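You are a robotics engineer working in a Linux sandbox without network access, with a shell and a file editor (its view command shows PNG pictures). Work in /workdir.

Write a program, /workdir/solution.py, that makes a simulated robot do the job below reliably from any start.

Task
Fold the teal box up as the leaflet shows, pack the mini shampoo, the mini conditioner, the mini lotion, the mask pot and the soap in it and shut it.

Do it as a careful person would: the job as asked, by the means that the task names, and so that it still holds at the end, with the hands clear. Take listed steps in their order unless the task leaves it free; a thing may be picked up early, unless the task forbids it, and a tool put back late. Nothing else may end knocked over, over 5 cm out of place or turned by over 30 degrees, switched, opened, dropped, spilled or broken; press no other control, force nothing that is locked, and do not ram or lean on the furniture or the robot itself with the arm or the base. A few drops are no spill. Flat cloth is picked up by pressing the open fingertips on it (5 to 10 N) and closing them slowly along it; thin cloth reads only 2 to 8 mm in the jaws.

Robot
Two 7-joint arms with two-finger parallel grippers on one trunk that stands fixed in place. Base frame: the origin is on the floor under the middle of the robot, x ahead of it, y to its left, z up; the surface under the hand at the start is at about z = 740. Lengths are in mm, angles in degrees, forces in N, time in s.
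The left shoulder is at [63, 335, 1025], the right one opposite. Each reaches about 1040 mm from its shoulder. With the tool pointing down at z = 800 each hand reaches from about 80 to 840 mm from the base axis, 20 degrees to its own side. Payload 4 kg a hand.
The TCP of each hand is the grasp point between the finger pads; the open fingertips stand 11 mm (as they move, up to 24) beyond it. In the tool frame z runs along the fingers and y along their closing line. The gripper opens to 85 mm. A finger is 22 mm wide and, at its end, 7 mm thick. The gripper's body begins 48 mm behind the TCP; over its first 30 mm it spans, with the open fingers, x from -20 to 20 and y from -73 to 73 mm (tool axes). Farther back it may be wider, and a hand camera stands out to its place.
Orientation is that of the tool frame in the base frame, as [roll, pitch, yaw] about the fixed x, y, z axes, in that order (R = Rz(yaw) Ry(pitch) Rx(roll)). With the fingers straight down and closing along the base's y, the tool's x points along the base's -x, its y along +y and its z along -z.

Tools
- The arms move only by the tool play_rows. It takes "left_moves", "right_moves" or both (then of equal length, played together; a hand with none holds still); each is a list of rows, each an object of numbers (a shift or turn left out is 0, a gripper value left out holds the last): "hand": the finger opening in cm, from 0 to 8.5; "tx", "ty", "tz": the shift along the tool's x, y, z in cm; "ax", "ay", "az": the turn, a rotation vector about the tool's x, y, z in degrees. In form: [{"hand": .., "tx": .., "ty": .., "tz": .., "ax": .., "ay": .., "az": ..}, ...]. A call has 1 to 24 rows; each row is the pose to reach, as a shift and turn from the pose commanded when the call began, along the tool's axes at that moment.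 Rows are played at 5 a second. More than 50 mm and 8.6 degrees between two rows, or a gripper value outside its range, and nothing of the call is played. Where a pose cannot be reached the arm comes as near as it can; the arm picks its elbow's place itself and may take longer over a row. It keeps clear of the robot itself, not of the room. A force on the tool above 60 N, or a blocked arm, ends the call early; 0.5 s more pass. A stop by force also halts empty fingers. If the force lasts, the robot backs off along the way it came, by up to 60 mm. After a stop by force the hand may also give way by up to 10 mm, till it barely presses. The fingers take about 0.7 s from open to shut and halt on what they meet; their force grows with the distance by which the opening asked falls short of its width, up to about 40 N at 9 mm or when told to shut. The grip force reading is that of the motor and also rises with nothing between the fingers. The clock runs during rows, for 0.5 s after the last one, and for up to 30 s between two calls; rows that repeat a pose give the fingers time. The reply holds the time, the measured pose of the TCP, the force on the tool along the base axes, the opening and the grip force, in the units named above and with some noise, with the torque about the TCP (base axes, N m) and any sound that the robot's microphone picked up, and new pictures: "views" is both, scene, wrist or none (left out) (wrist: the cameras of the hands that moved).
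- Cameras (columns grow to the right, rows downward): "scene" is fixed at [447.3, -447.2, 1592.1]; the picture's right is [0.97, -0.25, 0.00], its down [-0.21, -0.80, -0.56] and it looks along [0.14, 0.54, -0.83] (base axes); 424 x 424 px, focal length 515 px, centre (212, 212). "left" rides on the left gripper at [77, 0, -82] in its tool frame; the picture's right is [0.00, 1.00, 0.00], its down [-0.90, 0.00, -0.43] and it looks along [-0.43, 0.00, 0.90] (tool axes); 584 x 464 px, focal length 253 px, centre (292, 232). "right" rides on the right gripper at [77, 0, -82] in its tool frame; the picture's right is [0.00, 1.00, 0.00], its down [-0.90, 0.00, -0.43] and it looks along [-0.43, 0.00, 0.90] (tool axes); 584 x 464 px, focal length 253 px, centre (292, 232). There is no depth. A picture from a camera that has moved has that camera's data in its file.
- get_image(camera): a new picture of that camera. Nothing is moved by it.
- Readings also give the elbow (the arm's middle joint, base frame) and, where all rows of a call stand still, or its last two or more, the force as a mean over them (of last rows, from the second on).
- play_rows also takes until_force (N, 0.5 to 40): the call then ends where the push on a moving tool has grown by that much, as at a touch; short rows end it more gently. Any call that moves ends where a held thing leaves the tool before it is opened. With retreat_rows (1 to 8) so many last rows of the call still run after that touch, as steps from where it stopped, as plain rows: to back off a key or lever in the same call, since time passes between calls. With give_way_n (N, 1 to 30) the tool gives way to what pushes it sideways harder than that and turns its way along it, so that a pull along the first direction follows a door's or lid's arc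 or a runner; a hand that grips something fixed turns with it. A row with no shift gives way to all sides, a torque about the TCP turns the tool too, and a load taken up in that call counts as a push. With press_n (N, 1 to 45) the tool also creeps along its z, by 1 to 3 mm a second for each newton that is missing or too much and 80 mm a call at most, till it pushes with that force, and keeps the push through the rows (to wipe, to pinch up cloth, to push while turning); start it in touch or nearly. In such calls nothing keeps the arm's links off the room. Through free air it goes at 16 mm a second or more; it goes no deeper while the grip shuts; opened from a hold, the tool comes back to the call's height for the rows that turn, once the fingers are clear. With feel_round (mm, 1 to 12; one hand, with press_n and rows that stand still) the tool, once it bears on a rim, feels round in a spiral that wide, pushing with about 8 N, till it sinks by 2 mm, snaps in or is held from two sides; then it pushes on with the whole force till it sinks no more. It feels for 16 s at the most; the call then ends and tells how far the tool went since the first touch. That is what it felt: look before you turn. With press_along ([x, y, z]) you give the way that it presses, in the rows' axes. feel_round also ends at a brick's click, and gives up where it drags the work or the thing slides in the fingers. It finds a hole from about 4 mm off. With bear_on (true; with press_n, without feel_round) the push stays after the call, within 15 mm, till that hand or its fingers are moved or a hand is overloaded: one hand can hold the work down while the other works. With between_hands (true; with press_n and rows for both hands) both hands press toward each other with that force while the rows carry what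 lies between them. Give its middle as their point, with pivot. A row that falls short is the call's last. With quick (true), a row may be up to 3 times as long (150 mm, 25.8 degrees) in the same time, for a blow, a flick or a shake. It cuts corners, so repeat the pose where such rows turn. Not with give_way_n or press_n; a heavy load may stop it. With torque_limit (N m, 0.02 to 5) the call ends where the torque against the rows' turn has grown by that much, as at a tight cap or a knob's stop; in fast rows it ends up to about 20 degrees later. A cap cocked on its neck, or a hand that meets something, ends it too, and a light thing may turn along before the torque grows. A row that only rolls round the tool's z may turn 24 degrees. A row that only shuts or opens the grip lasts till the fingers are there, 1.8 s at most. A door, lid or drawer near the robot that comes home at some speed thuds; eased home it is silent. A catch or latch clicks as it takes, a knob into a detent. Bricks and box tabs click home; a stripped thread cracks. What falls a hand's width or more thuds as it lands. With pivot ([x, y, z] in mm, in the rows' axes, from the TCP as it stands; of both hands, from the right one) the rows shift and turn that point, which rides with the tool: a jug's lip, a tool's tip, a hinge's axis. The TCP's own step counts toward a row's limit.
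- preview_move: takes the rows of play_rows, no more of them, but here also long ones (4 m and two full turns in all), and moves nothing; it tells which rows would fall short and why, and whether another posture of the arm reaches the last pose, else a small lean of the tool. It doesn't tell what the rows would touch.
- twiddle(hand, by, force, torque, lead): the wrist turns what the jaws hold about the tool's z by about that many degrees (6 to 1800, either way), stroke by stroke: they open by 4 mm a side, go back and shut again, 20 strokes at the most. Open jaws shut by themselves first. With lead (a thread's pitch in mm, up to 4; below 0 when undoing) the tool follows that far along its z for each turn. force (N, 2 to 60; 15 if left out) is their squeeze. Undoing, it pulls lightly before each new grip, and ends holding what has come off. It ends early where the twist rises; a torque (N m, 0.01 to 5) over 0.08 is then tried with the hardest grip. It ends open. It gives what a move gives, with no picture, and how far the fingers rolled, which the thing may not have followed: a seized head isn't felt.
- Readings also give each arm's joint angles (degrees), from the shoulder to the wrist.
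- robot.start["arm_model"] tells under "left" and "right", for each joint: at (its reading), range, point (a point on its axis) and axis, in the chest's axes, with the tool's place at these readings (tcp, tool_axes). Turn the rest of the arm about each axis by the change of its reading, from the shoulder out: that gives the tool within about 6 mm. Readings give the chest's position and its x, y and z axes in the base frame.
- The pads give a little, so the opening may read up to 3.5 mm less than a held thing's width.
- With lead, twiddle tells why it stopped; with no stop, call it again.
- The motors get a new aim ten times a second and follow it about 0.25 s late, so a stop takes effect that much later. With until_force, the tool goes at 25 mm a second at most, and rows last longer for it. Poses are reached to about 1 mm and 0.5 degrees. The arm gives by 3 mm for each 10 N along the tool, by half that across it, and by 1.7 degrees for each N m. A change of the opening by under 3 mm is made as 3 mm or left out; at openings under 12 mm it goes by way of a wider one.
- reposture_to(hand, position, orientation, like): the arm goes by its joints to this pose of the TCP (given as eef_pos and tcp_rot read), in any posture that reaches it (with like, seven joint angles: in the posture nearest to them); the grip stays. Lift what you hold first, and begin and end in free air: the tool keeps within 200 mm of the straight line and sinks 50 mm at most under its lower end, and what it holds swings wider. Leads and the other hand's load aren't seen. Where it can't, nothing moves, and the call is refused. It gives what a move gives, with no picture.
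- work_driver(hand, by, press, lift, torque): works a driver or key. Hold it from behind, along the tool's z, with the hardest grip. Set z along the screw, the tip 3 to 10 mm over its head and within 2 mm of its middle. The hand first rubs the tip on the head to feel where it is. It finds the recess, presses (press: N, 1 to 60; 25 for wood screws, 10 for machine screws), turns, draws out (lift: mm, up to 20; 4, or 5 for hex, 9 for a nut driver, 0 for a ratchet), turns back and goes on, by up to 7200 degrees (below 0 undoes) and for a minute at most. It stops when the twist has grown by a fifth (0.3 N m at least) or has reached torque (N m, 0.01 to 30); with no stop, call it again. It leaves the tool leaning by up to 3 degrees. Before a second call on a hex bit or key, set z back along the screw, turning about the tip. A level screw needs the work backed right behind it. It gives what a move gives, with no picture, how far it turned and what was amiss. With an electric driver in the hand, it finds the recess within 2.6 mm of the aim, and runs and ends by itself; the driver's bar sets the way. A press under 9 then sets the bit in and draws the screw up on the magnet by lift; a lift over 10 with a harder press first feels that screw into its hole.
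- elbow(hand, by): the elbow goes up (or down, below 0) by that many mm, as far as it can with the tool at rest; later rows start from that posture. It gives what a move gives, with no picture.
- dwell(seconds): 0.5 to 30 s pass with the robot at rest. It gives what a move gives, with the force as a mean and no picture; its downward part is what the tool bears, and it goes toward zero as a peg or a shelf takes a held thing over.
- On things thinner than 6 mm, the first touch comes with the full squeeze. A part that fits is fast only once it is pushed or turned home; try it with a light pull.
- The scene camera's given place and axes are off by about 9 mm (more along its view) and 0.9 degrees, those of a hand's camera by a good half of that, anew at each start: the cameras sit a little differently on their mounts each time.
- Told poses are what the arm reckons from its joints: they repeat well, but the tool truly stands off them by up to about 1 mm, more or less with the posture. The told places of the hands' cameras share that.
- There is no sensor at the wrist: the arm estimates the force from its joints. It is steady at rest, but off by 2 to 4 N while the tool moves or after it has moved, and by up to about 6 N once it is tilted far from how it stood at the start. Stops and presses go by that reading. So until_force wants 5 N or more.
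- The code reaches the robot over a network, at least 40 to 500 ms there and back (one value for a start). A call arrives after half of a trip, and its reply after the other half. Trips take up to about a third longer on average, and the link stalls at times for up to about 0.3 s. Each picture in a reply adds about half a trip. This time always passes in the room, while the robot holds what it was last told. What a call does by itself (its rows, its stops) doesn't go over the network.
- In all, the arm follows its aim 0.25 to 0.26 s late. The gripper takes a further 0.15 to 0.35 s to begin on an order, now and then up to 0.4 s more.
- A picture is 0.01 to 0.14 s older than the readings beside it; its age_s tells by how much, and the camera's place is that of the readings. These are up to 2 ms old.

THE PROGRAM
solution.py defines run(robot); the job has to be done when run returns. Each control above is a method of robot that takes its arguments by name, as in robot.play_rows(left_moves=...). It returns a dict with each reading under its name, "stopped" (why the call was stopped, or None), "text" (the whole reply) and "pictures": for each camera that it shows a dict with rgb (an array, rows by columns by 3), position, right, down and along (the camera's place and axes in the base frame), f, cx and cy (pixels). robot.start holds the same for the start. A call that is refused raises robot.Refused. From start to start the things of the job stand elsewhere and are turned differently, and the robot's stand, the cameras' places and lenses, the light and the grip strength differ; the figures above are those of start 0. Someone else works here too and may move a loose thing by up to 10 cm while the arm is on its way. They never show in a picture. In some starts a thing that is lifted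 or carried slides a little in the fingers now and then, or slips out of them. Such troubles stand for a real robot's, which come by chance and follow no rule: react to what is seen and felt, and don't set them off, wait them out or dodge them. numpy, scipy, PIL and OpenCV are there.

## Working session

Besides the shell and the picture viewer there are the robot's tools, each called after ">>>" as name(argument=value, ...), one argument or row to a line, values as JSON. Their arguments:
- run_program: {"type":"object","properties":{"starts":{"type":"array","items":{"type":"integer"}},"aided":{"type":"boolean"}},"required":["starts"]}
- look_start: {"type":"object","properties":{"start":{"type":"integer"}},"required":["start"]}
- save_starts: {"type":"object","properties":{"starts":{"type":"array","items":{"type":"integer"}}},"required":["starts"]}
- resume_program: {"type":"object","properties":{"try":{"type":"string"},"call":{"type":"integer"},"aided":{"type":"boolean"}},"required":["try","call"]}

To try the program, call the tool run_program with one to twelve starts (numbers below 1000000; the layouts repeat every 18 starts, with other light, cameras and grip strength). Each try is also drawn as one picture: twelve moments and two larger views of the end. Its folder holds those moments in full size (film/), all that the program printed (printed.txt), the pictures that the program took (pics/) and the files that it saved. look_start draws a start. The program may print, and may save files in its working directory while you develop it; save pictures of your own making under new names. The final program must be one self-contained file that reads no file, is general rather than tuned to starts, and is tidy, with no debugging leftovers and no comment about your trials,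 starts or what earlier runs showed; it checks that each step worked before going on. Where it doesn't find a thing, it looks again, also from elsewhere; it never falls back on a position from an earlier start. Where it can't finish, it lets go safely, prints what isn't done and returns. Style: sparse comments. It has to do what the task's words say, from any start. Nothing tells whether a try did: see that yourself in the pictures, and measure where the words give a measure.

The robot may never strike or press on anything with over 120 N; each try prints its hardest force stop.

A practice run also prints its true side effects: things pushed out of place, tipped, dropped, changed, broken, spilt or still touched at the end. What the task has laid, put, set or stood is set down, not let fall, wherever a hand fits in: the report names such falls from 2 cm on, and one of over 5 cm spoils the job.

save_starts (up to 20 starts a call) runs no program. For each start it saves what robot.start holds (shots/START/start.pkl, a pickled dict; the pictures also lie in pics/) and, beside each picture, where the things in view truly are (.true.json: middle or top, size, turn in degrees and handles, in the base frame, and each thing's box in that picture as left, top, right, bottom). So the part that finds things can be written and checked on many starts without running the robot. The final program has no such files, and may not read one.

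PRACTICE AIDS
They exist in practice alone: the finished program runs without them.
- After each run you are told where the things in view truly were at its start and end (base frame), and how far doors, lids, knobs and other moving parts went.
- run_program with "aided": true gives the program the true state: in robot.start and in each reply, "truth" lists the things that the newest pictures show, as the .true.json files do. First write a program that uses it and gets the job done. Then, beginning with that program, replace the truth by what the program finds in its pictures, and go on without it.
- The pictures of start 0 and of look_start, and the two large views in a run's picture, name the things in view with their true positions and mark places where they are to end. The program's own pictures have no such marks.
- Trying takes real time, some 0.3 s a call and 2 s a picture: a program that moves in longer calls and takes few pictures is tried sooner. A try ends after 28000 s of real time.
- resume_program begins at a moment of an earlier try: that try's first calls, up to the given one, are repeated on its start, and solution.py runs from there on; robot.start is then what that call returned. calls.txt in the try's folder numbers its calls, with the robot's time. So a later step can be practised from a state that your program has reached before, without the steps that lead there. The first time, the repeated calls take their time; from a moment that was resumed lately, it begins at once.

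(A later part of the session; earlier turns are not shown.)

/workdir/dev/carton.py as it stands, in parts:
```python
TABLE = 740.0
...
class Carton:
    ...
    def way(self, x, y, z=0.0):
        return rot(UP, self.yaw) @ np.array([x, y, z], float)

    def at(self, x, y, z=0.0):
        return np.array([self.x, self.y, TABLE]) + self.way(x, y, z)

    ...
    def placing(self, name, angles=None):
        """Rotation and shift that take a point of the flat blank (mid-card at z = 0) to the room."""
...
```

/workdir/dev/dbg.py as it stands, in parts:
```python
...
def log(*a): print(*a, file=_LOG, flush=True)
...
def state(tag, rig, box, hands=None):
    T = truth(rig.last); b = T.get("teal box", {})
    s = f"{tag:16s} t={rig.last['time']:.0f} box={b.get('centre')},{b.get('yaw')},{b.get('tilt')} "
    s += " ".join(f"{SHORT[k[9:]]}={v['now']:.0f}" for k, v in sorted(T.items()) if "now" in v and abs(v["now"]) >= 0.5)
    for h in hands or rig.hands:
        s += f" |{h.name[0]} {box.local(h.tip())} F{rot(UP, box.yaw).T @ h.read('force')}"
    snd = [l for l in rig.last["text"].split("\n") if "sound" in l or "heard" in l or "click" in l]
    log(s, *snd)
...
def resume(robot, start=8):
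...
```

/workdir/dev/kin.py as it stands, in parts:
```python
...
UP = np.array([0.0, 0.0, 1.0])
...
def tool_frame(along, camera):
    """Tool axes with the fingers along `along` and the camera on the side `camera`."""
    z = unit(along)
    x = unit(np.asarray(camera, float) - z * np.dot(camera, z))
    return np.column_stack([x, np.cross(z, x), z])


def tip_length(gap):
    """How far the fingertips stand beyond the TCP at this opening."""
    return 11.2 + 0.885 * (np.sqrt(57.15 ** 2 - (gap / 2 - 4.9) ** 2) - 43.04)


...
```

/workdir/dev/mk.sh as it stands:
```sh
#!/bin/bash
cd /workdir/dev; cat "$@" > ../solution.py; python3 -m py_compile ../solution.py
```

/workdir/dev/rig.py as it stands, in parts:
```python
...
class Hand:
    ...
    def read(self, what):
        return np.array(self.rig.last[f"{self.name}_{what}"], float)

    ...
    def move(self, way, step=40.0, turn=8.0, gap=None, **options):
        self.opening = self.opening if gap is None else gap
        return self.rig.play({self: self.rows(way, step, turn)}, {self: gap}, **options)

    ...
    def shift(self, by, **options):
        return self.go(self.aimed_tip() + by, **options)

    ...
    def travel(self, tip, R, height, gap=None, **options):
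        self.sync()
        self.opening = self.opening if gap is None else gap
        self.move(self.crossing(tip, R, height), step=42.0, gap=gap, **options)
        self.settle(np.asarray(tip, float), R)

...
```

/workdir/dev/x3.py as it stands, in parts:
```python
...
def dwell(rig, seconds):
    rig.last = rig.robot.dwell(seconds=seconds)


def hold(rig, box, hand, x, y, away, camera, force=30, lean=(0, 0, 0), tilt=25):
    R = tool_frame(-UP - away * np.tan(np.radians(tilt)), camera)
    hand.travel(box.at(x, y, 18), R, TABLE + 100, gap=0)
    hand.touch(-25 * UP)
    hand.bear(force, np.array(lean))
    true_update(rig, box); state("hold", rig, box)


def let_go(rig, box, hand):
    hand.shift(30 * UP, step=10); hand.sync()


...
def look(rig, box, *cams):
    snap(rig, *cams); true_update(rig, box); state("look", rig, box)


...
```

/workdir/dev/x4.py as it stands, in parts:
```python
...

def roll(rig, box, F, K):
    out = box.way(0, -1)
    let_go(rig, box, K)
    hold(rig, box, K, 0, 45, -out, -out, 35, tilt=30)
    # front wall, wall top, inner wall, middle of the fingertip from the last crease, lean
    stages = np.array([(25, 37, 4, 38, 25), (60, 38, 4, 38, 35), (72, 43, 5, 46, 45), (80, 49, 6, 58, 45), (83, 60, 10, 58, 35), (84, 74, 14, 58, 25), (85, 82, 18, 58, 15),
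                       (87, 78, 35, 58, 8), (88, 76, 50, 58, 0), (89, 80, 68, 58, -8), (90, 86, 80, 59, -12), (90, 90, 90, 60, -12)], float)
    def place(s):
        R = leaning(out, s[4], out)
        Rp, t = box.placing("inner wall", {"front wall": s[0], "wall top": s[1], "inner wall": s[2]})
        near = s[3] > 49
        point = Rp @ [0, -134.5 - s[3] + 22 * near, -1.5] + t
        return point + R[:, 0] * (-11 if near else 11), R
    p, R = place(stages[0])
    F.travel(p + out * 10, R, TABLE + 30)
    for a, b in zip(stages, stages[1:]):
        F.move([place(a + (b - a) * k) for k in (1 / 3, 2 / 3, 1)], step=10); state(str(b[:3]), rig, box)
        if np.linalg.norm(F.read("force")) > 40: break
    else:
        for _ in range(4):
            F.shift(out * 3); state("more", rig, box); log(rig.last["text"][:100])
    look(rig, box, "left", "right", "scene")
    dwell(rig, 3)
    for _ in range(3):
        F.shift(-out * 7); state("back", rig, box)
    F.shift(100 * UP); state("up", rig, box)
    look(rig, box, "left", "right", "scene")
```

>>> resume_program(
  try="020_start8",
  call=165,
  aided=true,
)

```text
start 8: the program ran to its end; ended at 292 s after 28 calls; force stops 0; side effects: gift pack is still touched; picture: runs/021_start8/film.png
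truly, at the start (base frame, mm): teal box middle [466.0, 74.0, 741.0], turned 177.0 degrees; mini shampoo middle [488.0, 313.0, 750.0], turned 100.0 degrees; teal box inside top [466.0, 72.0, 743.0], turned 177.0 degrees; mini conditioner middle [642.0, 406.0, 750.0], turned 118.0 degrees; mini lotion middle [642.0, -330.0, 750.0], turned 2.0 degrees; mask pot middle [451.0, 391.0, 751.0], turned 144.0 degrees; soap middle [347.0, -370.0, 750.0], turned -76.0 degrees; teal box left lid wing middle [587.0, -135.0, 741.0], turned to 0.0 degrees (shut 90.0, open 0.0); teal box lid middle [456.0, -125.0, 741.0], turned to 0.0 degrees (shut 90.0, open 0.0); teal box lid flap middle [451.0, -218.0, 741.0], turned to 0.0 degrees (shut 90.0, open 0.0); teal box inner wall middle [474.0, 233.0, 741.0], turned to -0.0 degrees (shut 90.0, open 0.0); teal box back wall middle [461.0, -29.0, 741.0], turned to -0.0 degrees (shut 90.0, open 0.0); teal box left back ear middle [603.0, -35.0, 741.0], turned to 0.0 degrees (shut 90.0, open 0.0); teal box wall top middle [473.0, 205.0, 741.0], turned to -0.0 degrees (shut 90.0, open 0.0); teal box front wall middle [471.0, 176.0, 741.0], turned to -0.0 degrees (shut 90.0, open 0.0); teal box right front ear middle [329.0, 183.0, 741.0], turned to -0.0 degrees (shut 90.0, open 0.0)
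truly, at the end (base frame, mm): teal box middle [460.0, 80.0, 741.0], turned 177.0 degrees; mini shampoo middle [488.0, 313.0, 750.0], turned 100.0 degrees; mini conditioner middle [642.0, 406.0, 750.0], turned 118.0 degrees; mask pot middle [451.0, 391.0, 751.0], turned 144.0 degrees; soap middle [347.0, -370.0, 750.0], turned -76.0 degrees; teal box back wall middle [456.0, -22.0, 742.0], turned to 0.5 degrees (shut 90.0, open 0.0); teal box inner wall middle [464.0, 166.0, 800.0], turned to 51.7 degrees (shut 90.0, open 0.0); teal box left back ear middle [550.0, -2.0, 771.0], turned to 78.9 degrees (shut 90.0, open 0.0); teal box right back ear middle [362.0, 6.0, 772.0], turned to 77.7 degrees (shut 90.0, open 0.0); teal box wall top middle [465.0, 188.0, 785.0], turned to 47.1 degrees (shut 90.0, open 0.0); teal box front wall middle [465.0, 173.0, 762.0], turned to 51.1 degrees (shut 90.0, open 0.0); teal box left side middle [581.0, 75.0, 767.0], turned to 80.3 degrees (shut 90.0, open 0.0); teal box right side middle [339.0, 86.0, 767.0], turned to 77.9 degrees (shut 90.0, open 0.0); teal box right front ear middle [370.0, 163.0, 772.0], turned to 79.0 degrees (shut 90.0, open 0.0); teal box left front ear middle [556.0, 155.0, 772.0], turned to 79.6 degrees (shut 90.0, open 0.0); teal box lid middle [451.0, -119.0, 742.0], turned to -0.5 degrees (shut 90.0, open 0.0)
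truly, parts that move: teal box left lid wing turns from 90 (shut) to 0 (open) degrees: 0 at the start, 0 to 0 on the way, 0 at the end; teal box lid turns from 90 (shut) to 0 (open) degrees: 0 at the start, -0.5 to 0 on the way, -0.5 at the end; teal box lid flap turns from 90 (shut) to 0 (open) degrees: 0 at the start, 0 to 0 on the way, 0 at the end; teal box inner wall turns from 90 (shut) to 0 (open) degrees: -0 at the start, -0 to 89.8 on the way, 51.7 at the end; teal box back wall turns from 90 (shut) to 0 (open) degrees: -0 at the start, -0 to 0.5 on the way, 0.5 at the end; teal box left back ear turns from 90 (shut) to 0 (open) degrees: 0 at the start, 0 to 79 on the way, 78.9 at the end; teal box wall top turns from 90 (shut) to 0 (open) degrees: -0 at the start, -0 to 91.9 on the way, 47.1 at the end; teal box front wall turns from 90 (shut) to 0 (open) degrees: -0 at the start, -0 to 88.8 on the way, 51.1 at the end
```

```bash
cd /workdir; d=$(ls -d runs/* | tail -1); echo $d; tail -n +2 $d/log.txt | cut -c1-250 ; tail -2 $d/calls.txt
```

```text
runs/021_start8
resume           t=275 box=[460.0, 73.0, 741.0],178.0,0 fw=87 iw=60 lbe=79 lfe=90 ls=91 rbe=78 rfe=90 rs=90 wt=81 |l [  1.2 -34.7  24.3] F[-0.8  4.6  2.3] |r [-1.6 44.7  8.2] F[-0.5  1.9 34. ]
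look             t=275 box=[460.0, 73.0, 741.0],178.0,0 fw=87 iw=60 lbe=79 lfe=90 ls=91 rbe=78 rfe=90 rs=90 wt=81 |l [  1.2 -34.7  24.3] F[-0.8  4.6  2.3] |r [-1.6 44.7  8.2] F[-0.5  1.9 34. ]
(89, 72, 85, 58, -12) t=277 box=[460.0, 73.0, 741.0],178.0,0 fw=88 iw=74 lbe=79 lfe=90 ls=91 rbe=78 rfe=90 rs=90 wt=82 |l [  1.1 -43.2  19.1] F[ 2.8  6.2 -0.4] |r [-1.6 44.7  8.2] F[-0.4  1.8 34.1]
(90, 66, 100, 58, -12) t=278 box=[460.0, 73.0, 741.0],178.0,0 fw=89 iw=80 lbe=79 lfe=90 ls=91 rbe=78 rfe=90 rs=90 wt=84 |l [  1.  -48.2  17. ] F[ 1.9  5.1 -1.7] |r [-1.6 44.6  8.2] F[-0.6  1.6 34.1]
(90, 64, 110, 58, -12) t=279 box=[460.0, 73.0, 741.0],178.0,0 fw=89 iw=81 lbe=79 lfe=90 ls=91 rbe=78 rfe=90 rs=90 wt=84 |l [  1.1 -49.5  17. ] F[ 2.  10.1 -0.6] |r [-1.7 44.5  8.2] F[-0.5  1.4 33.8]
(90, 64, 116, 58, -12) t=280 box=[460.0, 74.0, 741.0],178.0,0 fw=89 iw=81 lbe=79 lfe=90 ls=91 rbe=78 rfe=90 rs=90 wt=84 |l [  1.  -50.9  17.3] F[ 2.4 13.   0. ] |r [-2.  43.3  8.1] F[-0.9 -0.1 32.8]
more             t=281 box=[460.0, 75.0, 741.0],178.0,0 fw=89 iw=81 lbe=79 lfe=90 ls=91 rbe=78 rfe=90 rs=90 wt=84 |l [  0.6 -52.4  17.7] F[ 2.6 15.2  0.7] |r [-2.1 42.3  8.4] F[-1.1 -1.3 33.2]
more             t=282 box=[460.0, 77.0, 741.0],177.0,0 fw=89 iw=83 lbe=79 lfe=90 ls=91 rbe=78 rfe=90 rs=90 wt=83 |l [  0.3 -54.   18.7] F[ 0.6 17.7  1. ] |r [-2.2 41.   8.1] F[-1.5 -1.9 34.9]
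more             t=283 box=[460.0, 78.0, 741.0],177.0,0 fw=89 iw=84 lbe=79 lfe=90 ls=91 rbe=78 rfe=90 rs=90 wt=82 |l [  0.4 -55.9  19.1] F[ 0.4 19.2  1.1] |r [-1.8 39.7  8.1] F[-1.7 -3.9 33.3]
more             t=284 box=[460.0, 79.0, 741.0],177.0,0 bw=0 fw=89 iw=86 lbe=79 lfe=90 ls=91 rbe=78 rfe=90 rs=90 wt=81 |l [  0.1 -57.3  19.4] F[ 2.  20.8  3.2] |r [-1.8 39.   7.9] F[-2.2 -5.5 32.5]
more             t=284 box=[460.0, 80.0, 741.0],177.0,0 bw=0 fw=89 iw=87 lbe=79 lfe=90 ls=91 rbe=78 rfe=90 rs=90 wt=80 |l [  0.2 -59.2  20. ] F[ 1.8 21.7  2. ] |r [-2.1 37.6  8.3] F[-1.9 -6.6 34. ]
time: 284.3
left_eef_pos: [461.6, 127.8, 783.1]
left_tcp_rot: [179.8, -10.7, 87.2]
left_force: [-2.6, -21.6, 2.0]
left_ft_torque: [-0.47, -0.32, -0.13]
left_finger_gap: 0.0
left_grip_force: 10.6
left_joint angles: [49.7, 44.2, 26.2, 100.8, -12.2, 43.5, -107.5]
left_elbow: [256.0, 108.1, 1324.1]
right_eef_pos: [460.1, 23.0, 768.3]
right_tcp_rot: [-178.9, 31.8, -91.2]
right_force: [2.1, 6.5, 34.0]
right_still pressing with: 35
right_ft_torque: [0.44, 0.29, -0.04]
right_finger_gap: 0.0
right_grip_force: 9.7
right_joint angles: [16.4, 47.4, -13.9, 108.8, -63.5, 19.8, -56.3]
right_elbow: [358.0, -248.0, 1311.2]
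left joints allow a turn about the tool's z of: [350.0, -110.0]
chest position: [-0.6, -0.2, 1024.8]
chest axes: [[1.0, 0.0, 0.0006], [0.0, 1.0, 0.0004], [-0.0006, -0.0004, 1.0]]
down             t=285 box=[460.0, 80.0, 741.0],177.0,0 bw=0 fw=89 iw=89 lbe=79 lfe=90 ls=91 rbe=78 rfe=90 rs=90 wt=79 |l [  0.1 -59.7  20. ] F[ 4.  21.   8.3] |r [-2.1 37.3  8.3] F[-2.1 -6.8 34.2]
down             t=286 box=[460.0, 80.0, 741.0],177.0,0 bw=0 fw=89 iw=89 lbe=79 lfe=90 ls=91 rbe=78 rfe=90 rs=90 wt=79 |l [  0.1 -59.6  19.9] F[ 4.3 20.1 14.4] |r [-2.1 37.3  8.3] F[-2.2 -7.1 33.7]
down             t=287 box=[460.0, 81.0, 741.0],177.0,0 bw=0 fw=89 iw=89 lbe=79 lfe=90 ls=91 rbe=78 rfe=90 wt=79 |l [ -0.6 -59.2  17.5] F[ 4.2 19.7 16.7] |r [-2.1 37.2  8.3] F[-2.4 -7.1 33.9]
look             t=287 box=[460.0, 81.0, 741.0],177.0,0 bw=0 fw=89 iw=89 lbe=79 ls=91 l=-0 rbe=78 rs=90 wt=79 |l [  0.  -51.2  17.5] F[ 3.9 19.7 16.7] |r [-3.2 45.1  8.3] F[-2.2 -7.1 33.9]
back             t=288 box=[460.0, 81.0, 741.0],177.0,0 bw=0 fw=89 iw=90 lbe=79 ls=91 l=-0 rbe=78 rs=90 wt=79 |l [ -0.5 -50.7  14.4] F[ 2.1 11.9 10. ] |r [-3.2 45.1  8.3] F[-2.  -6.8 33.9]
back             t=289 box=[460.0, 81.0, 741.0],177.0,0 bw=0 fw=89 iw=90 lbe=79 ls=91 l=-0 rbe=78 rs=90 wt=78 |l [ -0.1 -49.6  10.6] F[0.4 4.3 3.9] |r [-3.2 45.1  8.3] F[-1.9 -6.6 34.2]
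back             t=290 box=[460.0, 81.0, 741.0],177.0,0 bw=0 fw=89 iw=87 lbe=79 ls=91 l=-0 rbe=78 rs=90 wt=78 |l [  1.  -46.8   8.1] F[ 0.4  0.6 -0.8] |r [-3.2 45.1  8.3] F[-1.9 -6.6 34.1]
back             t=290 box=[460.0, 81.0, 741.0],177.0,0 bw=0 fw=88 iw=81 lbe=79 ls=91 l=-0 rbe=78 rs=90 wt=79 |l [  1.  -41.3   7.3] F[ 0.5 -0.5 -1.5] |r [-3.2 45.1  8.3] F[-1.8 -6.5 34.3]
up               t=292 box=[460.0, 81.0, 741.0],177.0,0 bw=0 fw=51 iw=52 lbe=79 ls=80 l=-0 rbe=78 rs=78 wt=47 |l [  1.  -41.  107.2] F[-0.6 -1.2 -1.2] |r [-3.2 45.2  8.3] F[-1.7 -6.2 34.7]
look             t=292 box=[460.0, 80.0, 741.0],177.0,0 bw=0 fw=51 iw=52 lbe=79 lfe=80 ls=80 l=-0 rbe=78 rfe=79 rs=78 wt=47 |l [  1.  -42.  107.2] F[-0.6 -1.2 -1.2] |r [-3.1 44.2  8.3] F[-1.7 -6.2 34.7]
192 292.0 s get_image
193 292.2 s get_image
```

```bash
cd /workdir/dev; sed -n 166,185p ../runs/021_start8/calls.txt | tr '\n' ';'; cat > r.py <<'EOF'


def run(robot):
    rig, box = resume(robot)
    F, K = rig.left, rig.right
    look(rig, box, "left")
    out = box.way(0, -1)
    for _ in range(10):
        F.shift(out * 2.5 + UP * 1.5); state("more", rig, box)
        if "click" in rig.last["text"]: break
    log(rig.last["text"])
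    look(rig, box, "left", "right", "scene")
    for _ in range(4):
        F.shift(-out * 8); state("back", rig, box)
    F.shift(100 * UP); state("up", rig, box)
    look(rig, box, "left", "right", "scene")
EOF
./mk.sh kin.py rig.py carton.py dbg.py x3.py x4.py r.py
```

```text
166 275.3 s dwell;167 275.5 s get_image;168 275.6 s get_image;169 275.8 s get_image;170 276.0 s get_image;171 277.2 s play_rows;172 278.2 s play_rows;173 279.3 s play_rows;174 280.1 s play_rows;175 280.9 s play_rows;176 281.8 s play_rows;177 282.6 s play_rows;178 283.5 s play_rows;179 284.3 s play_rows;180 285.1 s play_rows;181 285.9 s play_rows;182 286.7 s play_rows;183 286.8 s get_image;184 287.0 s get_image;185 287.1 s get_image;
```

>>> resume_program(
  try="021_start8",
  call=174,
  aided=true,
)

```text
start 8: the program ran to its end; ended at 296 s after 26 calls; force stops 0; side effects: gift pack is still touched; picture: runs/022_start8/film.png
truly, at the start (base frame, mm): teal box middle [466.0, 74.0, 741.0], turned 177.0 degrees; mini shampoo middle [488.0, 313.0, 750.0], turned 100.0 degrees; teal box inside top [466.0, 72.0, 743.0], turned 177.0 degrees; mini conditioner middle [642.0, 406.0, 750.0], turned 118.0 degrees; mini lotion middle [642.0, -330.0, 750.0], turned 2.0 degrees; mask pot middle [451.0, 391.0, 751.0], turned 144.0 degrees; soap middle [347.0, -370.0, 750.0], turned -76.0 degrees; teal box left lid wing middle [587.0, -135.0, 741.0], turned to 0.0 degrees (shut 90.0, open 0.0); teal box lid middle [456.0, -125.0, 741.0], turned to 0.0 degrees (shut 90.0, open 0.0); teal box lid flap middle [451.0, -218.0, 741.0], turned to 0.0 degrees (shut 90.0, open 0.0); teal box inner wall middle [474.0, 233.0, 741.0], turned to -0.0 degrees (shut 90.0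, open 0.0); teal box back wall middle [461.0, -29.0, 741.0], turned to -0.0 degrees (shut 90.0, open 0.0); teal box left back ear middle [603.0, -35.0, 741.0], turned to 0.0 degrees (shut 90.0, open 0.0); teal box wall top middle [473.0, 205.0, 741.0], turned to -0.0 degrees (shut 90.0, open 0.0); teal box front wall middle [471.0, 176.0, 741.0], turned to -0.0 degrees (shut 90.0, open 0.0); teal box right front ear middle [329.0, 183.0, 741.0], turned to -0.0 degrees (shut 90.0, open 0.0)
truly, at the end (base frame, mm): teal box middle [460.0, 84.0, 741.0], turned 177.0 degrees; mini shampoo middle [488.0, 313.0, 750.0], turned 100.0 degrees; teal box inside top [460.0, 82.0, 743.0], turned 177.0 degrees; mini conditioner middle [642.0, 406.0, 750.0], turned 118.0 degrees; mask pot middle [451.0, 391.0, 751.0], turned 144.0 degrees; soap middle [347.0, -370.0, 750.0], turned -76.0 degrees; teal box back wall middle [455.0, -19.0, 742.0], turned to 0.4 degrees (shut 90.0, open 0.0); teal box left back ear middle [549.0, 0.0, 771.0], turned to 78.9 degrees (shut 90.0, open 0.0); teal box right back ear middle [362.0, 9.0, 772.0], turned to 77.7 degrees (shut 90.0, open 0.0); teal box inner wall middle [464.0, 168.0, 798.0], turned to 57.1 degrees (shut 90.0, open 0.0); teal box wall top middle [465.0, 191.0, 785.0], turned to 47.2 degrees (shut 90.0, open 0.0); teal box left side middle [581.0, 78.0, 767.0], turned to 80.3 degrees (shut 90.0, open 0.0); teal box right side middle [338.0, 89.0, 767.0], turned to 77.9 degrees (shut 90.0, open 0.0); teal box lid middle [450.0, -115.0, 742.0], turned to -0.4 degrees (shut 90.0, open 0.0); teal box front wall middle [465.0, 176.0, 762.0], turned to 51.3 degrees (shut 90.0, open 0.0); teal box right front ear middle [370.0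, 167.0, 772.0], turned to 79.0 degrees (shut 90.0, open 0.0)
truly, parts that move: teal box left lid wing turns from 90 (shut) to 0 (open) degrees: 0 at the start, 0 to 0 on the way, 0 at the end; teal box lid turns from 90 (shut) to 0 (open) degrees: 0 at the start, -0.5 to 0 on the way, -0.4 at the end; teal box lid flap turns from 90 (shut) to 0 (open) degrees: 0 at the start, 0 to 0 on the way, -0 at the end; teal box inner wall turns from 90 (shut) to 0 (open) degrees: -0 at the start, -0 to 99.6 on the way, 57.1 at the end; teal box back wall turns from 90 (shut) to 0 (open) degrees: -0 at the start, -0 to 0.5 on the way, 0.4 at the end; teal box left back ear turns from 90 (shut) to 0 (open) degrees: 0 at the start, 0 to 79 on the way, 78.9 at the end; teal box wall top turns from 90 (shut) to 0 (open) degrees: -0 at the start, -0 to 84.4 on the way, 47.2 at the end; teal box front wall turns from 90 (shut) to 0 (open) degrees: -0 at the start, -0 to 89.2 on the way, 51.3 at the end
```

```bash
cd /workdir; d=$(ls -d runs/* | tail -1); echo $d; tail -n +2 $d/log.txt | cut -c1-250 ; tail -2 $d/calls.txt
```

```text
runs/022_start8
resume           t=281 box=[460.0, 75.0, 741.0],178.0,0 fw=89 iw=81 lbe=79 ls=91 rbe=78 rs=90 wt=84 |l [  0.8 -49.4  17.4] F[ 2.8 12.6  0.8] |r [-1.9 45.   8.2] F[-1.1 -0.5 32.9]
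look             t=281 box=[460.0, 75.0, 741.0],178.0,0 fw=89 iw=81 lbe=79 ls=91 rbe=78 rs=90 wt=84 |l [  0.8 -49.4  17.4] F[ 2.8 12.6  0.8] |r [-1.9 45.   8.2] F[-1.1 -0.5 32.9]
more             t=283 box=[460.0, 75.0, 741.0],178.0,0 fw=89 iw=82 lbe=79 ls=91 rbe=78 rs=90 wt=84 |l [  0.7 -50.1  18.5] F[ 1.8 14.  -2.6] |r [-1.9 44.5  7.9] F[-0.9 -1.6 34.8]
more             t=284 box=[460.0, 76.0, 741.0],178.0,0 fw=89 iw=84 lbe=79 ls=91 rbe=78 rs=90 wt=82 |l [  0.5 -52.3  19.9] F[ 1.  14.7 -1.3] |r [-1.9 43.4  8.1] F[-1.7 -3.2 33. ]
more             t=284 box=[460.0, 78.0, 741.0],177.0,0 fw=89 iw=87 lbe=79 ls=91 rbe=78 rs=90 wt=80 |l [ -0.1 -54.8  22.1] F[ 1.8 14.2 -0.5] |r [-2.1 42.3  8.3] F[-2.1 -4.5 32. ]
more             t=285 box=[460.0, 78.0, 741.0],177.0,0 fw=89 iw=88 lbe=79 ls=91 rbe=78 rs=90 wt=80 |l [  0.2 -55.8  22.7] F[ 1.5 16.3 -2.4] |r [-1.8 41.7  8.3] F[-2.  -4.6 34.3]
more             t=286 box=[460.0, 79.0, 741.0],177.0,0 fw=89 iw=90 lbe=79 ls=91 l=-0 rbe=78 rs=90 wt=79 |l [  0.  -57.5  24.5] F[ 1.1 16.5 -2.4] |r [-1.8 40.8  8.3] F[-2.2 -5.5 34. ]
more             t=287 box=[460.0, 80.0, 741.0],177.0,0 bw=0 fw=89 iw=91 lbe=79 ls=91 l=-0 rbe=78 rs=90 wt=78 |l [  0.4 -59.3  25.8] F[ 1.1 17.9 -2.9] |r [-2.  39.6  8.2] F[-2.4 -6.4 34. ]
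more             t=288 box=[460.0, 82.0, 741.0],177.0,0 fw=89 iw=93 lbe=79 ls=91 rbe=78 rs=90 wt=77 |l [  0.4 -61.7  28.3] F[ 1.6 19.6 -0.9] |r [-1.6 38.7  8.1] F[-2.5 -9.2 33.2]
more             t=288 box=[460.0, 82.0, 741.0],177.0,0 fw=89 iw=94 lbe=79 ls=91 l=-0 rbe=78 rs=90 wt=76 |l [  0.4 -62.2  28.9] F[ 0.7 21.4 -3.8] |r [-1.5 38.3  8.1] F[-2.4 -9.6 33.3]
more             t=289 box=[460.0, 83.0, 741.0],177.0,0 fw=89 iw=96 lbe=79 ls=91 l=-0 rbe=78 rs=90 wt=75 |l [  0.2 -64.   30.6] F[ 0.6 22.  -2.8] |r [-1.5 37.4  8.3] F[ -2.2 -10.6  33.1]
more             t=290 box=[460.0, 84.0, 741.0],177.0,0 fw=89 iw=98 lbe=79 ls=91 l=-0 rbe=78 rs=90 wt=74 |l [  0.2 -65.6  31.8] F[ 0.9 23.6 -4. ] |r [-1.3 36.8  8.1] F[ -2.  -11.8  33.1]
time: 290.2
left_eef_pos: [461.8, 136.3, 794.9]
left_tcp_rot: [179.9, -10.5, 87.2]
left_force: [-1.7, -23.6, -4.0]
left_ft_torque: [-0.64, -0.31, -0.16]
left_finger_gap: 0.0
left_grip_force: 10.4
left_joint angles: [49.1, 42.5, 26.6, 101.3, -11.6, 44.5, -106.6]
left_elbow: [252.0, 117.0, 1333.2]
right_eef_pos: [459.4, 25.7, 768.0]
right_tcp_rot: [-178.9, 32.2, -90.9]
right_force: [2.4, 11.7, 33.1]
right_still pressing with: 35
right_ft_torque: [0.55, 0.1, 0.06]
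right_finger_gap: 0.0
right_grip_force: 9.9
right_joint angles: [16.1, 47.6, -14.5, 108.7, -63.9, 19.6, -55.7]
right_elbow: [359.0, -248.9, 1310.0]
left joints allow a turn about the tool's z of: [350.0, -110.0]
chest position: [-0.5, -0.2, 1024.8]
chest axes: [[1.0, 0.0, 0.0004], [0.0, 1.0, 0.0003], [-0.0004, -0.0003, 1.0]]
look             t=290 box=[460.0, 84.0, 741.0],177.0,0 fw=89 iw=99 lbe=79 ls=91 l=-0 rbe=78 rs=90 wt=73 |l [  0.9 -56.6  31.8] F[ 0.5 23.7 -4. ] |r [-2.4 45.7  8.1] F[ -1.8 -11.8  33.1]
back             t=292 box=[460.0, 85.0, 741.0],177.0,0 fw=89 iw=100 lbe=79 ls=91 l=-0 rbe=78 rs=90 wt=73 |l [  0.9 -57.2  31.8] F[-0.2 12.5 -1.7] |r [-2.4 45.4  8.1] F[ -1.9 -12.1  32.7]
back             t=293 box=[460.0, 85.0, 741.0],177.0,0 fw=89 iw=100 lbe=79 ls=91 rbe=78 rs=90 wt=73 |l [  0.9 -56.8  31.6] F[-0.5  2.4  0.5] |r [-2.5 45.6  8.1] F[ -1.9 -11.7  32.9]
back             t=293 box=[460.0, 84.0, 741.0],177.0,0 fw=87 iw=81 lbe=79 ls=90 rbe=78 rs=90 wt=72 |l [  0.6 -49.   32.1] F[0.1 1.2 2.6] |r [-2.4 45.8  8.1] F[ -1.9 -11.4  33.1]
back             t=294 box=[460.0, 84.0, 741.0],177.0,0 fw=86 iw=75 lbe=79 ls=90 rbe=78 rs=89 wt=67 |l [  1.  -42.8  31.4] F[ 1.1 -0.   2.4] |r [-2.5 46.   8.1] F[ -1.6 -11.1  33.3]
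up               t=296 box=[460.0, 84.0, 741.0],177.0,0 fw=51 iw=57 lbe=79 ls=80 rbe=78 rs=78 wt=47 |l [  1.  -41.6 131.4] F[-0.6  0.5 -0.6] |r [-2.5 46.2  8.2] F[ -1.6 -10.2  33.8]
look             t=296 box=[460.0, 84.0, 741.0],177.0,0 fw=51 iw=57 lbe=79 ls=80 rbe=78 rfe=79 rs=78 wt=47 |l [  1.  -41.6 131.4] F[-0.6  0.5 -0.6] |r [-2.5 46.2  8.2] F[ -1.6 -10.2  33.8]
199 295.8 s get_image
200 296.0 s get_image
```

```bash
cd /workdir/dev; python3 - <<'EOF'
s=open('x4.py').read()
s=s[:s.index('def roll(')]
s+='''def roll(rig, box, F, K):
    out = box.way(0, -1)
    let_go(rig, box, K)
    hold(rig, box, K, 0, 25, -out, -out, 35, tilt=30)
    R = tool_frame(-UP, box.way(-1, 0))
    gap = 60.0
    # front wall, wall top, inner wall, the touching corner of the inner finger, and how far it is from the last crease
    stages = np.array([(25, 37, 4, 12.4, 7, 38), (60, 38, 4, 12.4, 7, 38), (72, 45, 5, 12.4, 7, 40), (78, 54, 6, 6, 0, 39), (83, 64, 10, 6, 0, 39), (84, 80, 16, 0, 0, 34),
                       (87, 78, 35, 0, 0, 34), (88, 76, 50, 0, 0, 35), (89, 80, 64, 0, 0, 38), (89, 84, 77, 0, 0, 41)], float)
    def place(s):
        Rp, t = box.placing("inner wall", {"front wall": s[0], "wall top": s[1], "inner wall": s[2]})
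        return Rp @ [0, -134.5 - s[5], -1.5] + t + out * (gap / 2 + s[3]) - UP * s[4], R
    p, R = place(stages[0])
    F.travel(p + out * 10, R, TABLE + 60, gap=gap)
    for a, b in zip(stages, stages[1:]):
        F.move([place(a + (b - a) * k) for k in (1 / 3, 2 / 3, 1)], step=10); state(str(b[:3]), rig, box)
    F.move([(box.at(0, -73, 12), None)] * 4, gap=34); state("narrow", rig, box)
    F.move([(box.at(0, -73, 12) - UP * (tip_length(0) - tip_length(10)), None)] * 6, gap=0); state("pinch", rig, box); log(rig.last["text"])
    dwell(rig, 2); state("dwelt", rig, box); log(rig.last["text"])
    look(rig, box, "left", "right", "scene")
    F.move([(box.at(0, -73, 14), None)] * 4, gap=50); state("open", rig, box)
    F.shift(100 * UP); state("up", rig, box)
    look(rig, box, "left", "right", "scene")
'''
open('x4.py','w').write(s)
EOF
cat > r.py <<'EOF'


def run(robot):
    rig, box = resume(robot)
    F, K = rig.left, rig.right
    look(rig, box, "left")
    roll(rig, box, F, K)
EOF
./mk.sh kin.py rig.py carton.py dbg.py x3.py x4.py r.py
```

```text
(no output)
```

>>> resume_program(
  try="017_start8",
  call=145,
  aided=true,
)

```text
start 8: the program ran to its end; ended at 290 s after 32 calls; force stops 0; side effects: gift pack is still touched; picture: runs/023_start8/film.png
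truly, at the start (base frame, mm): teal box middle [466.0, 74.0, 741.0], turned 177.0 degrees; mini shampoo middle [488.0, 313.0, 750.0], turned 100.0 degrees; teal box inside top [466.0, 72.0, 743.0], turned 177.0 degrees; mini conditioner middle [642.0, 406.0, 750.0], turned 118.0 degrees; mini lotion middle [642.0, -330.0, 750.0], turned 2.0 degrees; mask pot middle [451.0, 391.0, 751.0], turned 144.0 degrees; soap middle [347.0, -370.0, 750.0], turned -76.0 degrees; teal box left lid wing middle [587.0, -135.0, 741.0], turned to 0.0 degrees (shut 90.0, open 0.0); teal box lid middle [456.0, -125.0, 741.0], turned to 0.0 degrees (shut 90.0, open 0.0); teal box lid flap middle [451.0, -218.0, 741.0], turned to 0.0 degrees (shut 90.0, open 0.0); teal box inner wall middle [474.0, 233.0, 741.0], turned to -0.0 degrees (shut 90.0, open 0.0); teal box back wall middle [461.0, -29.0, 741.0], turned to -0.0 degrees (shut 90.0, open 0.0); teal box left back ear middle [603.0, -35.0, 741.0], turned to 0.0 degrees (shut 90.0, open 0.0); teal box wall top middle [473.0, 205.0, 741.0], turned to -0.0 degrees (shut 90.0, open 0.0); teal box front wall middle [471.0, 176.0, 741.0], turned to -0.0 degrees (shut 90.0, open 0.0); teal box right front ear middle [329.0, 183.0, 741.0], turned to -0.0 degrees (shut 90.0, open 0.0)
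truly, at the end (base frame, mm): teal box middle [461.0, 68.0, 741.0], turned 178.0 degrees; mini shampoo middle [488.0, 313.0, 750.0], turned 100.0 degrees; teal box inside top [461.0, 67.0, 743.0], turned 178.0 degrees; mini conditioner middle [642.0, 406.0, 750.0], turned 118.0 degrees; mask pot middle [451.0, 391.0, 751.0], turned 144.0 degrees; soap middle [347.0, -370.0, 750.0], turned -76.0 degrees; teal box back wall middle [457.0, -34.0, 741.0], turned to 0.2 degrees (shut 90.0, open 0.0); teal box inner wall middle [465.0, 186.0, 805.0], turned to 3.3 degrees (shut 90.0, open 0.0); teal box left back ear middle [553.0, -14.0, 773.0], turned to 78.9 degrees (shut 90.0, open 0.0); teal box right back ear middle [362.0, -7.0, 773.0], turned to 77.8 degrees (shut 90.0, open 0.0); teal box wall top middle [465.0, 185.0, 777.0], turned to 47.3 degrees (shut 90.0, open 0.0); teal box front wall middle [465.0, 165.0, 758.0], turned to 38.5 degrees (shut 90.0, open 0.0); teal box left side middle [583.0, 64.0, 766.0], turned to 76.9 degrees (shut 90.0, open 0.0); teal box right side middle [338.0, 73.0, 766.0], turned to 75.1 degrees (shut 90.0, open 0.0); teal box left front ear middle [558.0, 143.0, 773.0], turned to 79.5 degrees (shut 90.0, open 0.0); teal box right front ear middle [369.0, 151.0, 774.0], turned to 79.0 degrees (shut 90.0, open 0.0)
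truly, parts that move: teal box left lid wing turns from 90 (shut) to 0 (open) degrees: 0 at the start, 0 to 0 on the way, 0 at the end; teal box lid turns from 90 (shut) to 0 (open) degrees: 0 at the start, 0 to 0 on the way, 0 at the end; teal box lid flap turns from 90 (shut) to 0 (open) degrees: 0 at the start, 0 to 0 on the way, 0 at the end; teal box inner wall turns from 90 (shut) to 0 (open) degrees: -0 at the start, -0.1 to 13.6 on the way, 3.3 at the end; teal box back wall turns from 90 (shut) to 0 (open) degrees: -0 at the start, -0 to 0.2 on the way, 0.2 at the end; teal box left back ear turns from 90 (shut) to 0 (open) degrees: 0 at the start, 0 to 79 on the way, 78.9 at the end; teal box wall top turns from 90 (shut) to 0 (open) degrees: -0 at the start, -0 to 89.2 on the way, 47.3 at the end; teal box front wall turns from 90 (shut) to 0 (open) degrees: -0 at the start, -0 to 76.7 on the way, 38.5 at the end
```

```bash
cd /workdir; d=$(ls -d runs/* | tail -1); echo $d; tail -n +2 $d/log.txt | cut -c1-250 | grep -v '^right_\|^chest' ; tail -2 $d/calls.txt
```

```text
runs/023_start8
resume           t=253 box=[461.0, 73.0, 741.0],178.0,0 fw=32 iw=4 lbe=79 lfe=80 ls=76 rbe=78 rfe=79 wt=36 |l [   0.1 -142.5   39.2] F[-0.3  1.7 -1. ] |r [-0.9 -1.5  8. ] F[ 1.1  7.6 40. ]
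look             t=253 box=[461.0, 73.0, 741.0],178.0,0 fw=32 iw=4 lbe=79 lfe=80 ls=76 rbe=78 rfe=79 wt=36 |l [   0.1 -142.5   39.2] F[-0.3  1.7 -1. ] |r [-0.9 -1.5  8. ] F[ 1.1  7.6 40. ]
hold             t=261 box=[460.0, 73.0, 741.0],178.0,0 fw=31 iw=4 lbe=79 lfe=79 ls=76 rbe=78 rfe=79 wt=36 |l [  -1.1 -142.6   39.1] F[-0.3  1.5 -0.9] |r [-1.6 24.6  8.2] F[-0.5  0.4 34. ]
[60. 38.  4.]    t=267 box=[460.0, 73.0, 741.0],178.0,0 fw=55 iw=5 lbe=79 lfe=79 ls=76 rbe=78 rs=75 wt=46 |l [  -0.5 -137.5   83.2] F[ 1.9 -1.5 -2.5] |r [-1.7 24.7  8.2] F[-0.5  0.4 33.6]
[72. 45.  5.]    t=268 box=[460.0, 73.0, 741.0],178.0,0 fw=66 iw=6 lbe=79 lfe=82 ls=76 rbe=78 rfe=81 wt=53 |l [  -0.1 -112.1   83.9] F[ 1.5 -0.2 -0.7] |r [-1.7 24.7  8.2] F[-0.5  0.3 33.5]
[78. 54.  6.]    t=269 box=[460.0, 73.0, 741.0],178.0,0 fw=74 iw=7 lbe=79 lfe=85 ls=75 rbe=78 rfe=84 wt=56 |l [ -0.2 -91.   84.2] F[-0.4 -1.7 -0.5] |r [-1.7 24.7  8.2] F[-0.5  0.4 33.6]
[83. 64. 10.]    t=270 box=[460.0, 73.0, 741.0],178.0,0 fw=77 iw=10 lbe=79 lfe=90 ls=76 rbe=78 rfe=92 wt=64 |l [ -0.1 -77.2  74.3] F[ 0.6 -2.   3.9] |r [-1.7 24.7  8.2] F[-0.5  0.6 34.1]
[84. 80. 16.]    t=272 box=[460.0, 73.0, 741.0],178.0,0 fw=71 iw=14 lbe=79 lfe=88 ls=80 rbe=78 rfe=91 wt=74 |l [ -0.5 -68.9  58.8] F[ 0.8 -1.7  7.1] |r [-1.7 24.7  8.2] F[-0.7  0.3 33.9]
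[87. 78. 35.]    t=274 box=[460.0, 73.0, 741.0],178.0,0 fw=59 iw=12 lbe=79 lfe=82 ls=80 rbe=78 rfe=82 wt=82 |l [ -1.  -71.4  48.6] F[ 3.  -4.  12.1] |r [-1.7 24.7  8.2] F[-0.7  0.3 33.7]
[88. 76. 50.]    t=275 box=[460.0, 73.0, 741.0],178.0,0 fw=52 iw=10 lbe=79 lfe=81 ls=81 rbe=78 rfe=81 wt=89 |l [ -1.  -76.3  44.8] F[  3.4 -10.3  20.7] |r [-1.7 24.7  8.2] F[-0.8  0.3 33.3]
STOP stopped in row 3 (left hand): the held thing left the tool; the commanded pose is now the measured one
[89. 80. 64.]    t=277 box=[460.0, 73.0, 741.0],178.0,0 fw=35 iw=3 lbe=79 lfe=80 ls=80 rbe=78 rfe=79 wt=59 |l [ -1.  -89.5  30.3] F[ 0.8 -3.5  3.3] |r [-1.8 24.9  8.2] F[-0.6  0.4 33.4]
[89. 84. 77.]    t=279 box=[460.0, 73.0, 741.0],178.0,0 fw=35 iw=4 lbe=79 lfe=80 ls=80 rbe=78 rfe=79 wt=64 |l [ -0.8 -87.8  17.6] F[  1.2 -10.3   7.8] |r [-1.8 24.9  8.2] F[-0.6  0.9 33.9]
narrow           t=280 box=[460.0, 69.0, 741.0],178.0,0 fw=44 iw=3 lbe=79 lfe=79 ls=80 rbe=78 rfe=79 wt=53 |l [ -1.3 -87.6  20.3] F[  3.8 -28.1  23.5] |r [-2.5 28.   8.1] F[-0.6  5.7 34.9]
pinch            t=282 box=[461.0, 69.0, 741.0],178.0,0 fw=53 iw=1 lbe=79 lfe=80 ls=80 rbe=78 rfe=79 wt=42 |l [ -1.6 -87.7  25.1] F[  6.2 -29.2  32.5] |r [-2.7 28.4  8.1] F[-0.6  6.3 34.7]
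time: 282.1
left_eef_pos: [464.7, 160.1, 788.6]
left_tcp_rot: [-178.8, 0.1, -1.4]
left_force: [-5.2, 29.4, 32.5]
left_mean force: [-4.69, 28.96, 29.39]
left_ft_torque: [0.6, 0.0, -0.18]
left_finger_gap: 34.0
left_grip_force: 19.2
left_joint angles: [20.6, 38.6, -4.0, 106.3, 6.1, 35.9, -27.2]
left_elbow: [307.0, 243.2, 1354.0]
left joints allow a turn about the tool's z of: [260.0, -210.0]
dwelt            t=285 box=[461.0, 69.0, 741.0],178.0,0 fw=57 lbe=79 lfe=81 ls=79 rbe=78 rfe=80 wt=39 |l [ -1.6 -85.8  27. ] F[  6.6 -27.6  36. ] |r [-2.8 28.7  8.2] F[-0.5  7.  35.4]
time: 284.8
left_eef_pos: [464.6, 158.2, 790.5]
left_tcp_rot: [-178.9, 0.1, -1.8]
left_force: [-5.6, 27.8, 36.0]
left_mean force: [-6.06, 28.11, 34.12]
left_ft_torque: [0.62, 0.42, -0.58]
left_finger_gap: 32.1
left_grip_force: 20.1
left_joint angles: [20.6, 38.5, -4.2, 106.1, 6.1, 36.3, -27.0]
left_elbow: [306.9, 242.9, 1355.0]
look             t=285 box=[461.0, 69.0, 741.0],178.0,0 fw=57 lbe=79 lfe=81 ls=79 rbe=78 rfe=80 rs=77 wt=38 |l [ -0.4 -89.7  27. ] F[  6.6 -27.6  36. ] |r [-1.6 24.7  8.2] F[-0.5  7.  35.4]
open             t=287 box=[461.0, 68.0, 741.0],178.0,0 fw=49 iw=2 lbe=79 lfe=80 ls=79 rbe=78 rfe=79 rs=77 wt=58 |l [ -1.  -83.   22.6] F[  4.1 -21.3  22.8] |r [-1.6 24.9  8.2] F[-0.4  7.  35.1]
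up               t=289 box=[461.0, 68.0, 741.0],178.0,0 fw=38 iw=3 lbe=79 lfe=80 ls=77 rbe=78 rfe=79 rs=75 wt=47 |l [  0.2 -71.6 113.5] F[-0.8 -1.3 -1.1] |r [-1.7 24.9  8.2] F[-0.3  6.6 35.5]
look             t=289 box=[461.0, 68.0, 741.0],178.0,0 fw=38 iw=3 lbe=79 lfe=80 ls=77 rbe=78 rfe=79 rs=75 wt=47 |l [  0.2 -72.6 113.5] F[-0.8 -1.3 -1.1] |r [-1.7 23.9  8.2] F[-0.3  6.6 35.5]
176 289.7 s get_image
177 289.8 s get_image
```

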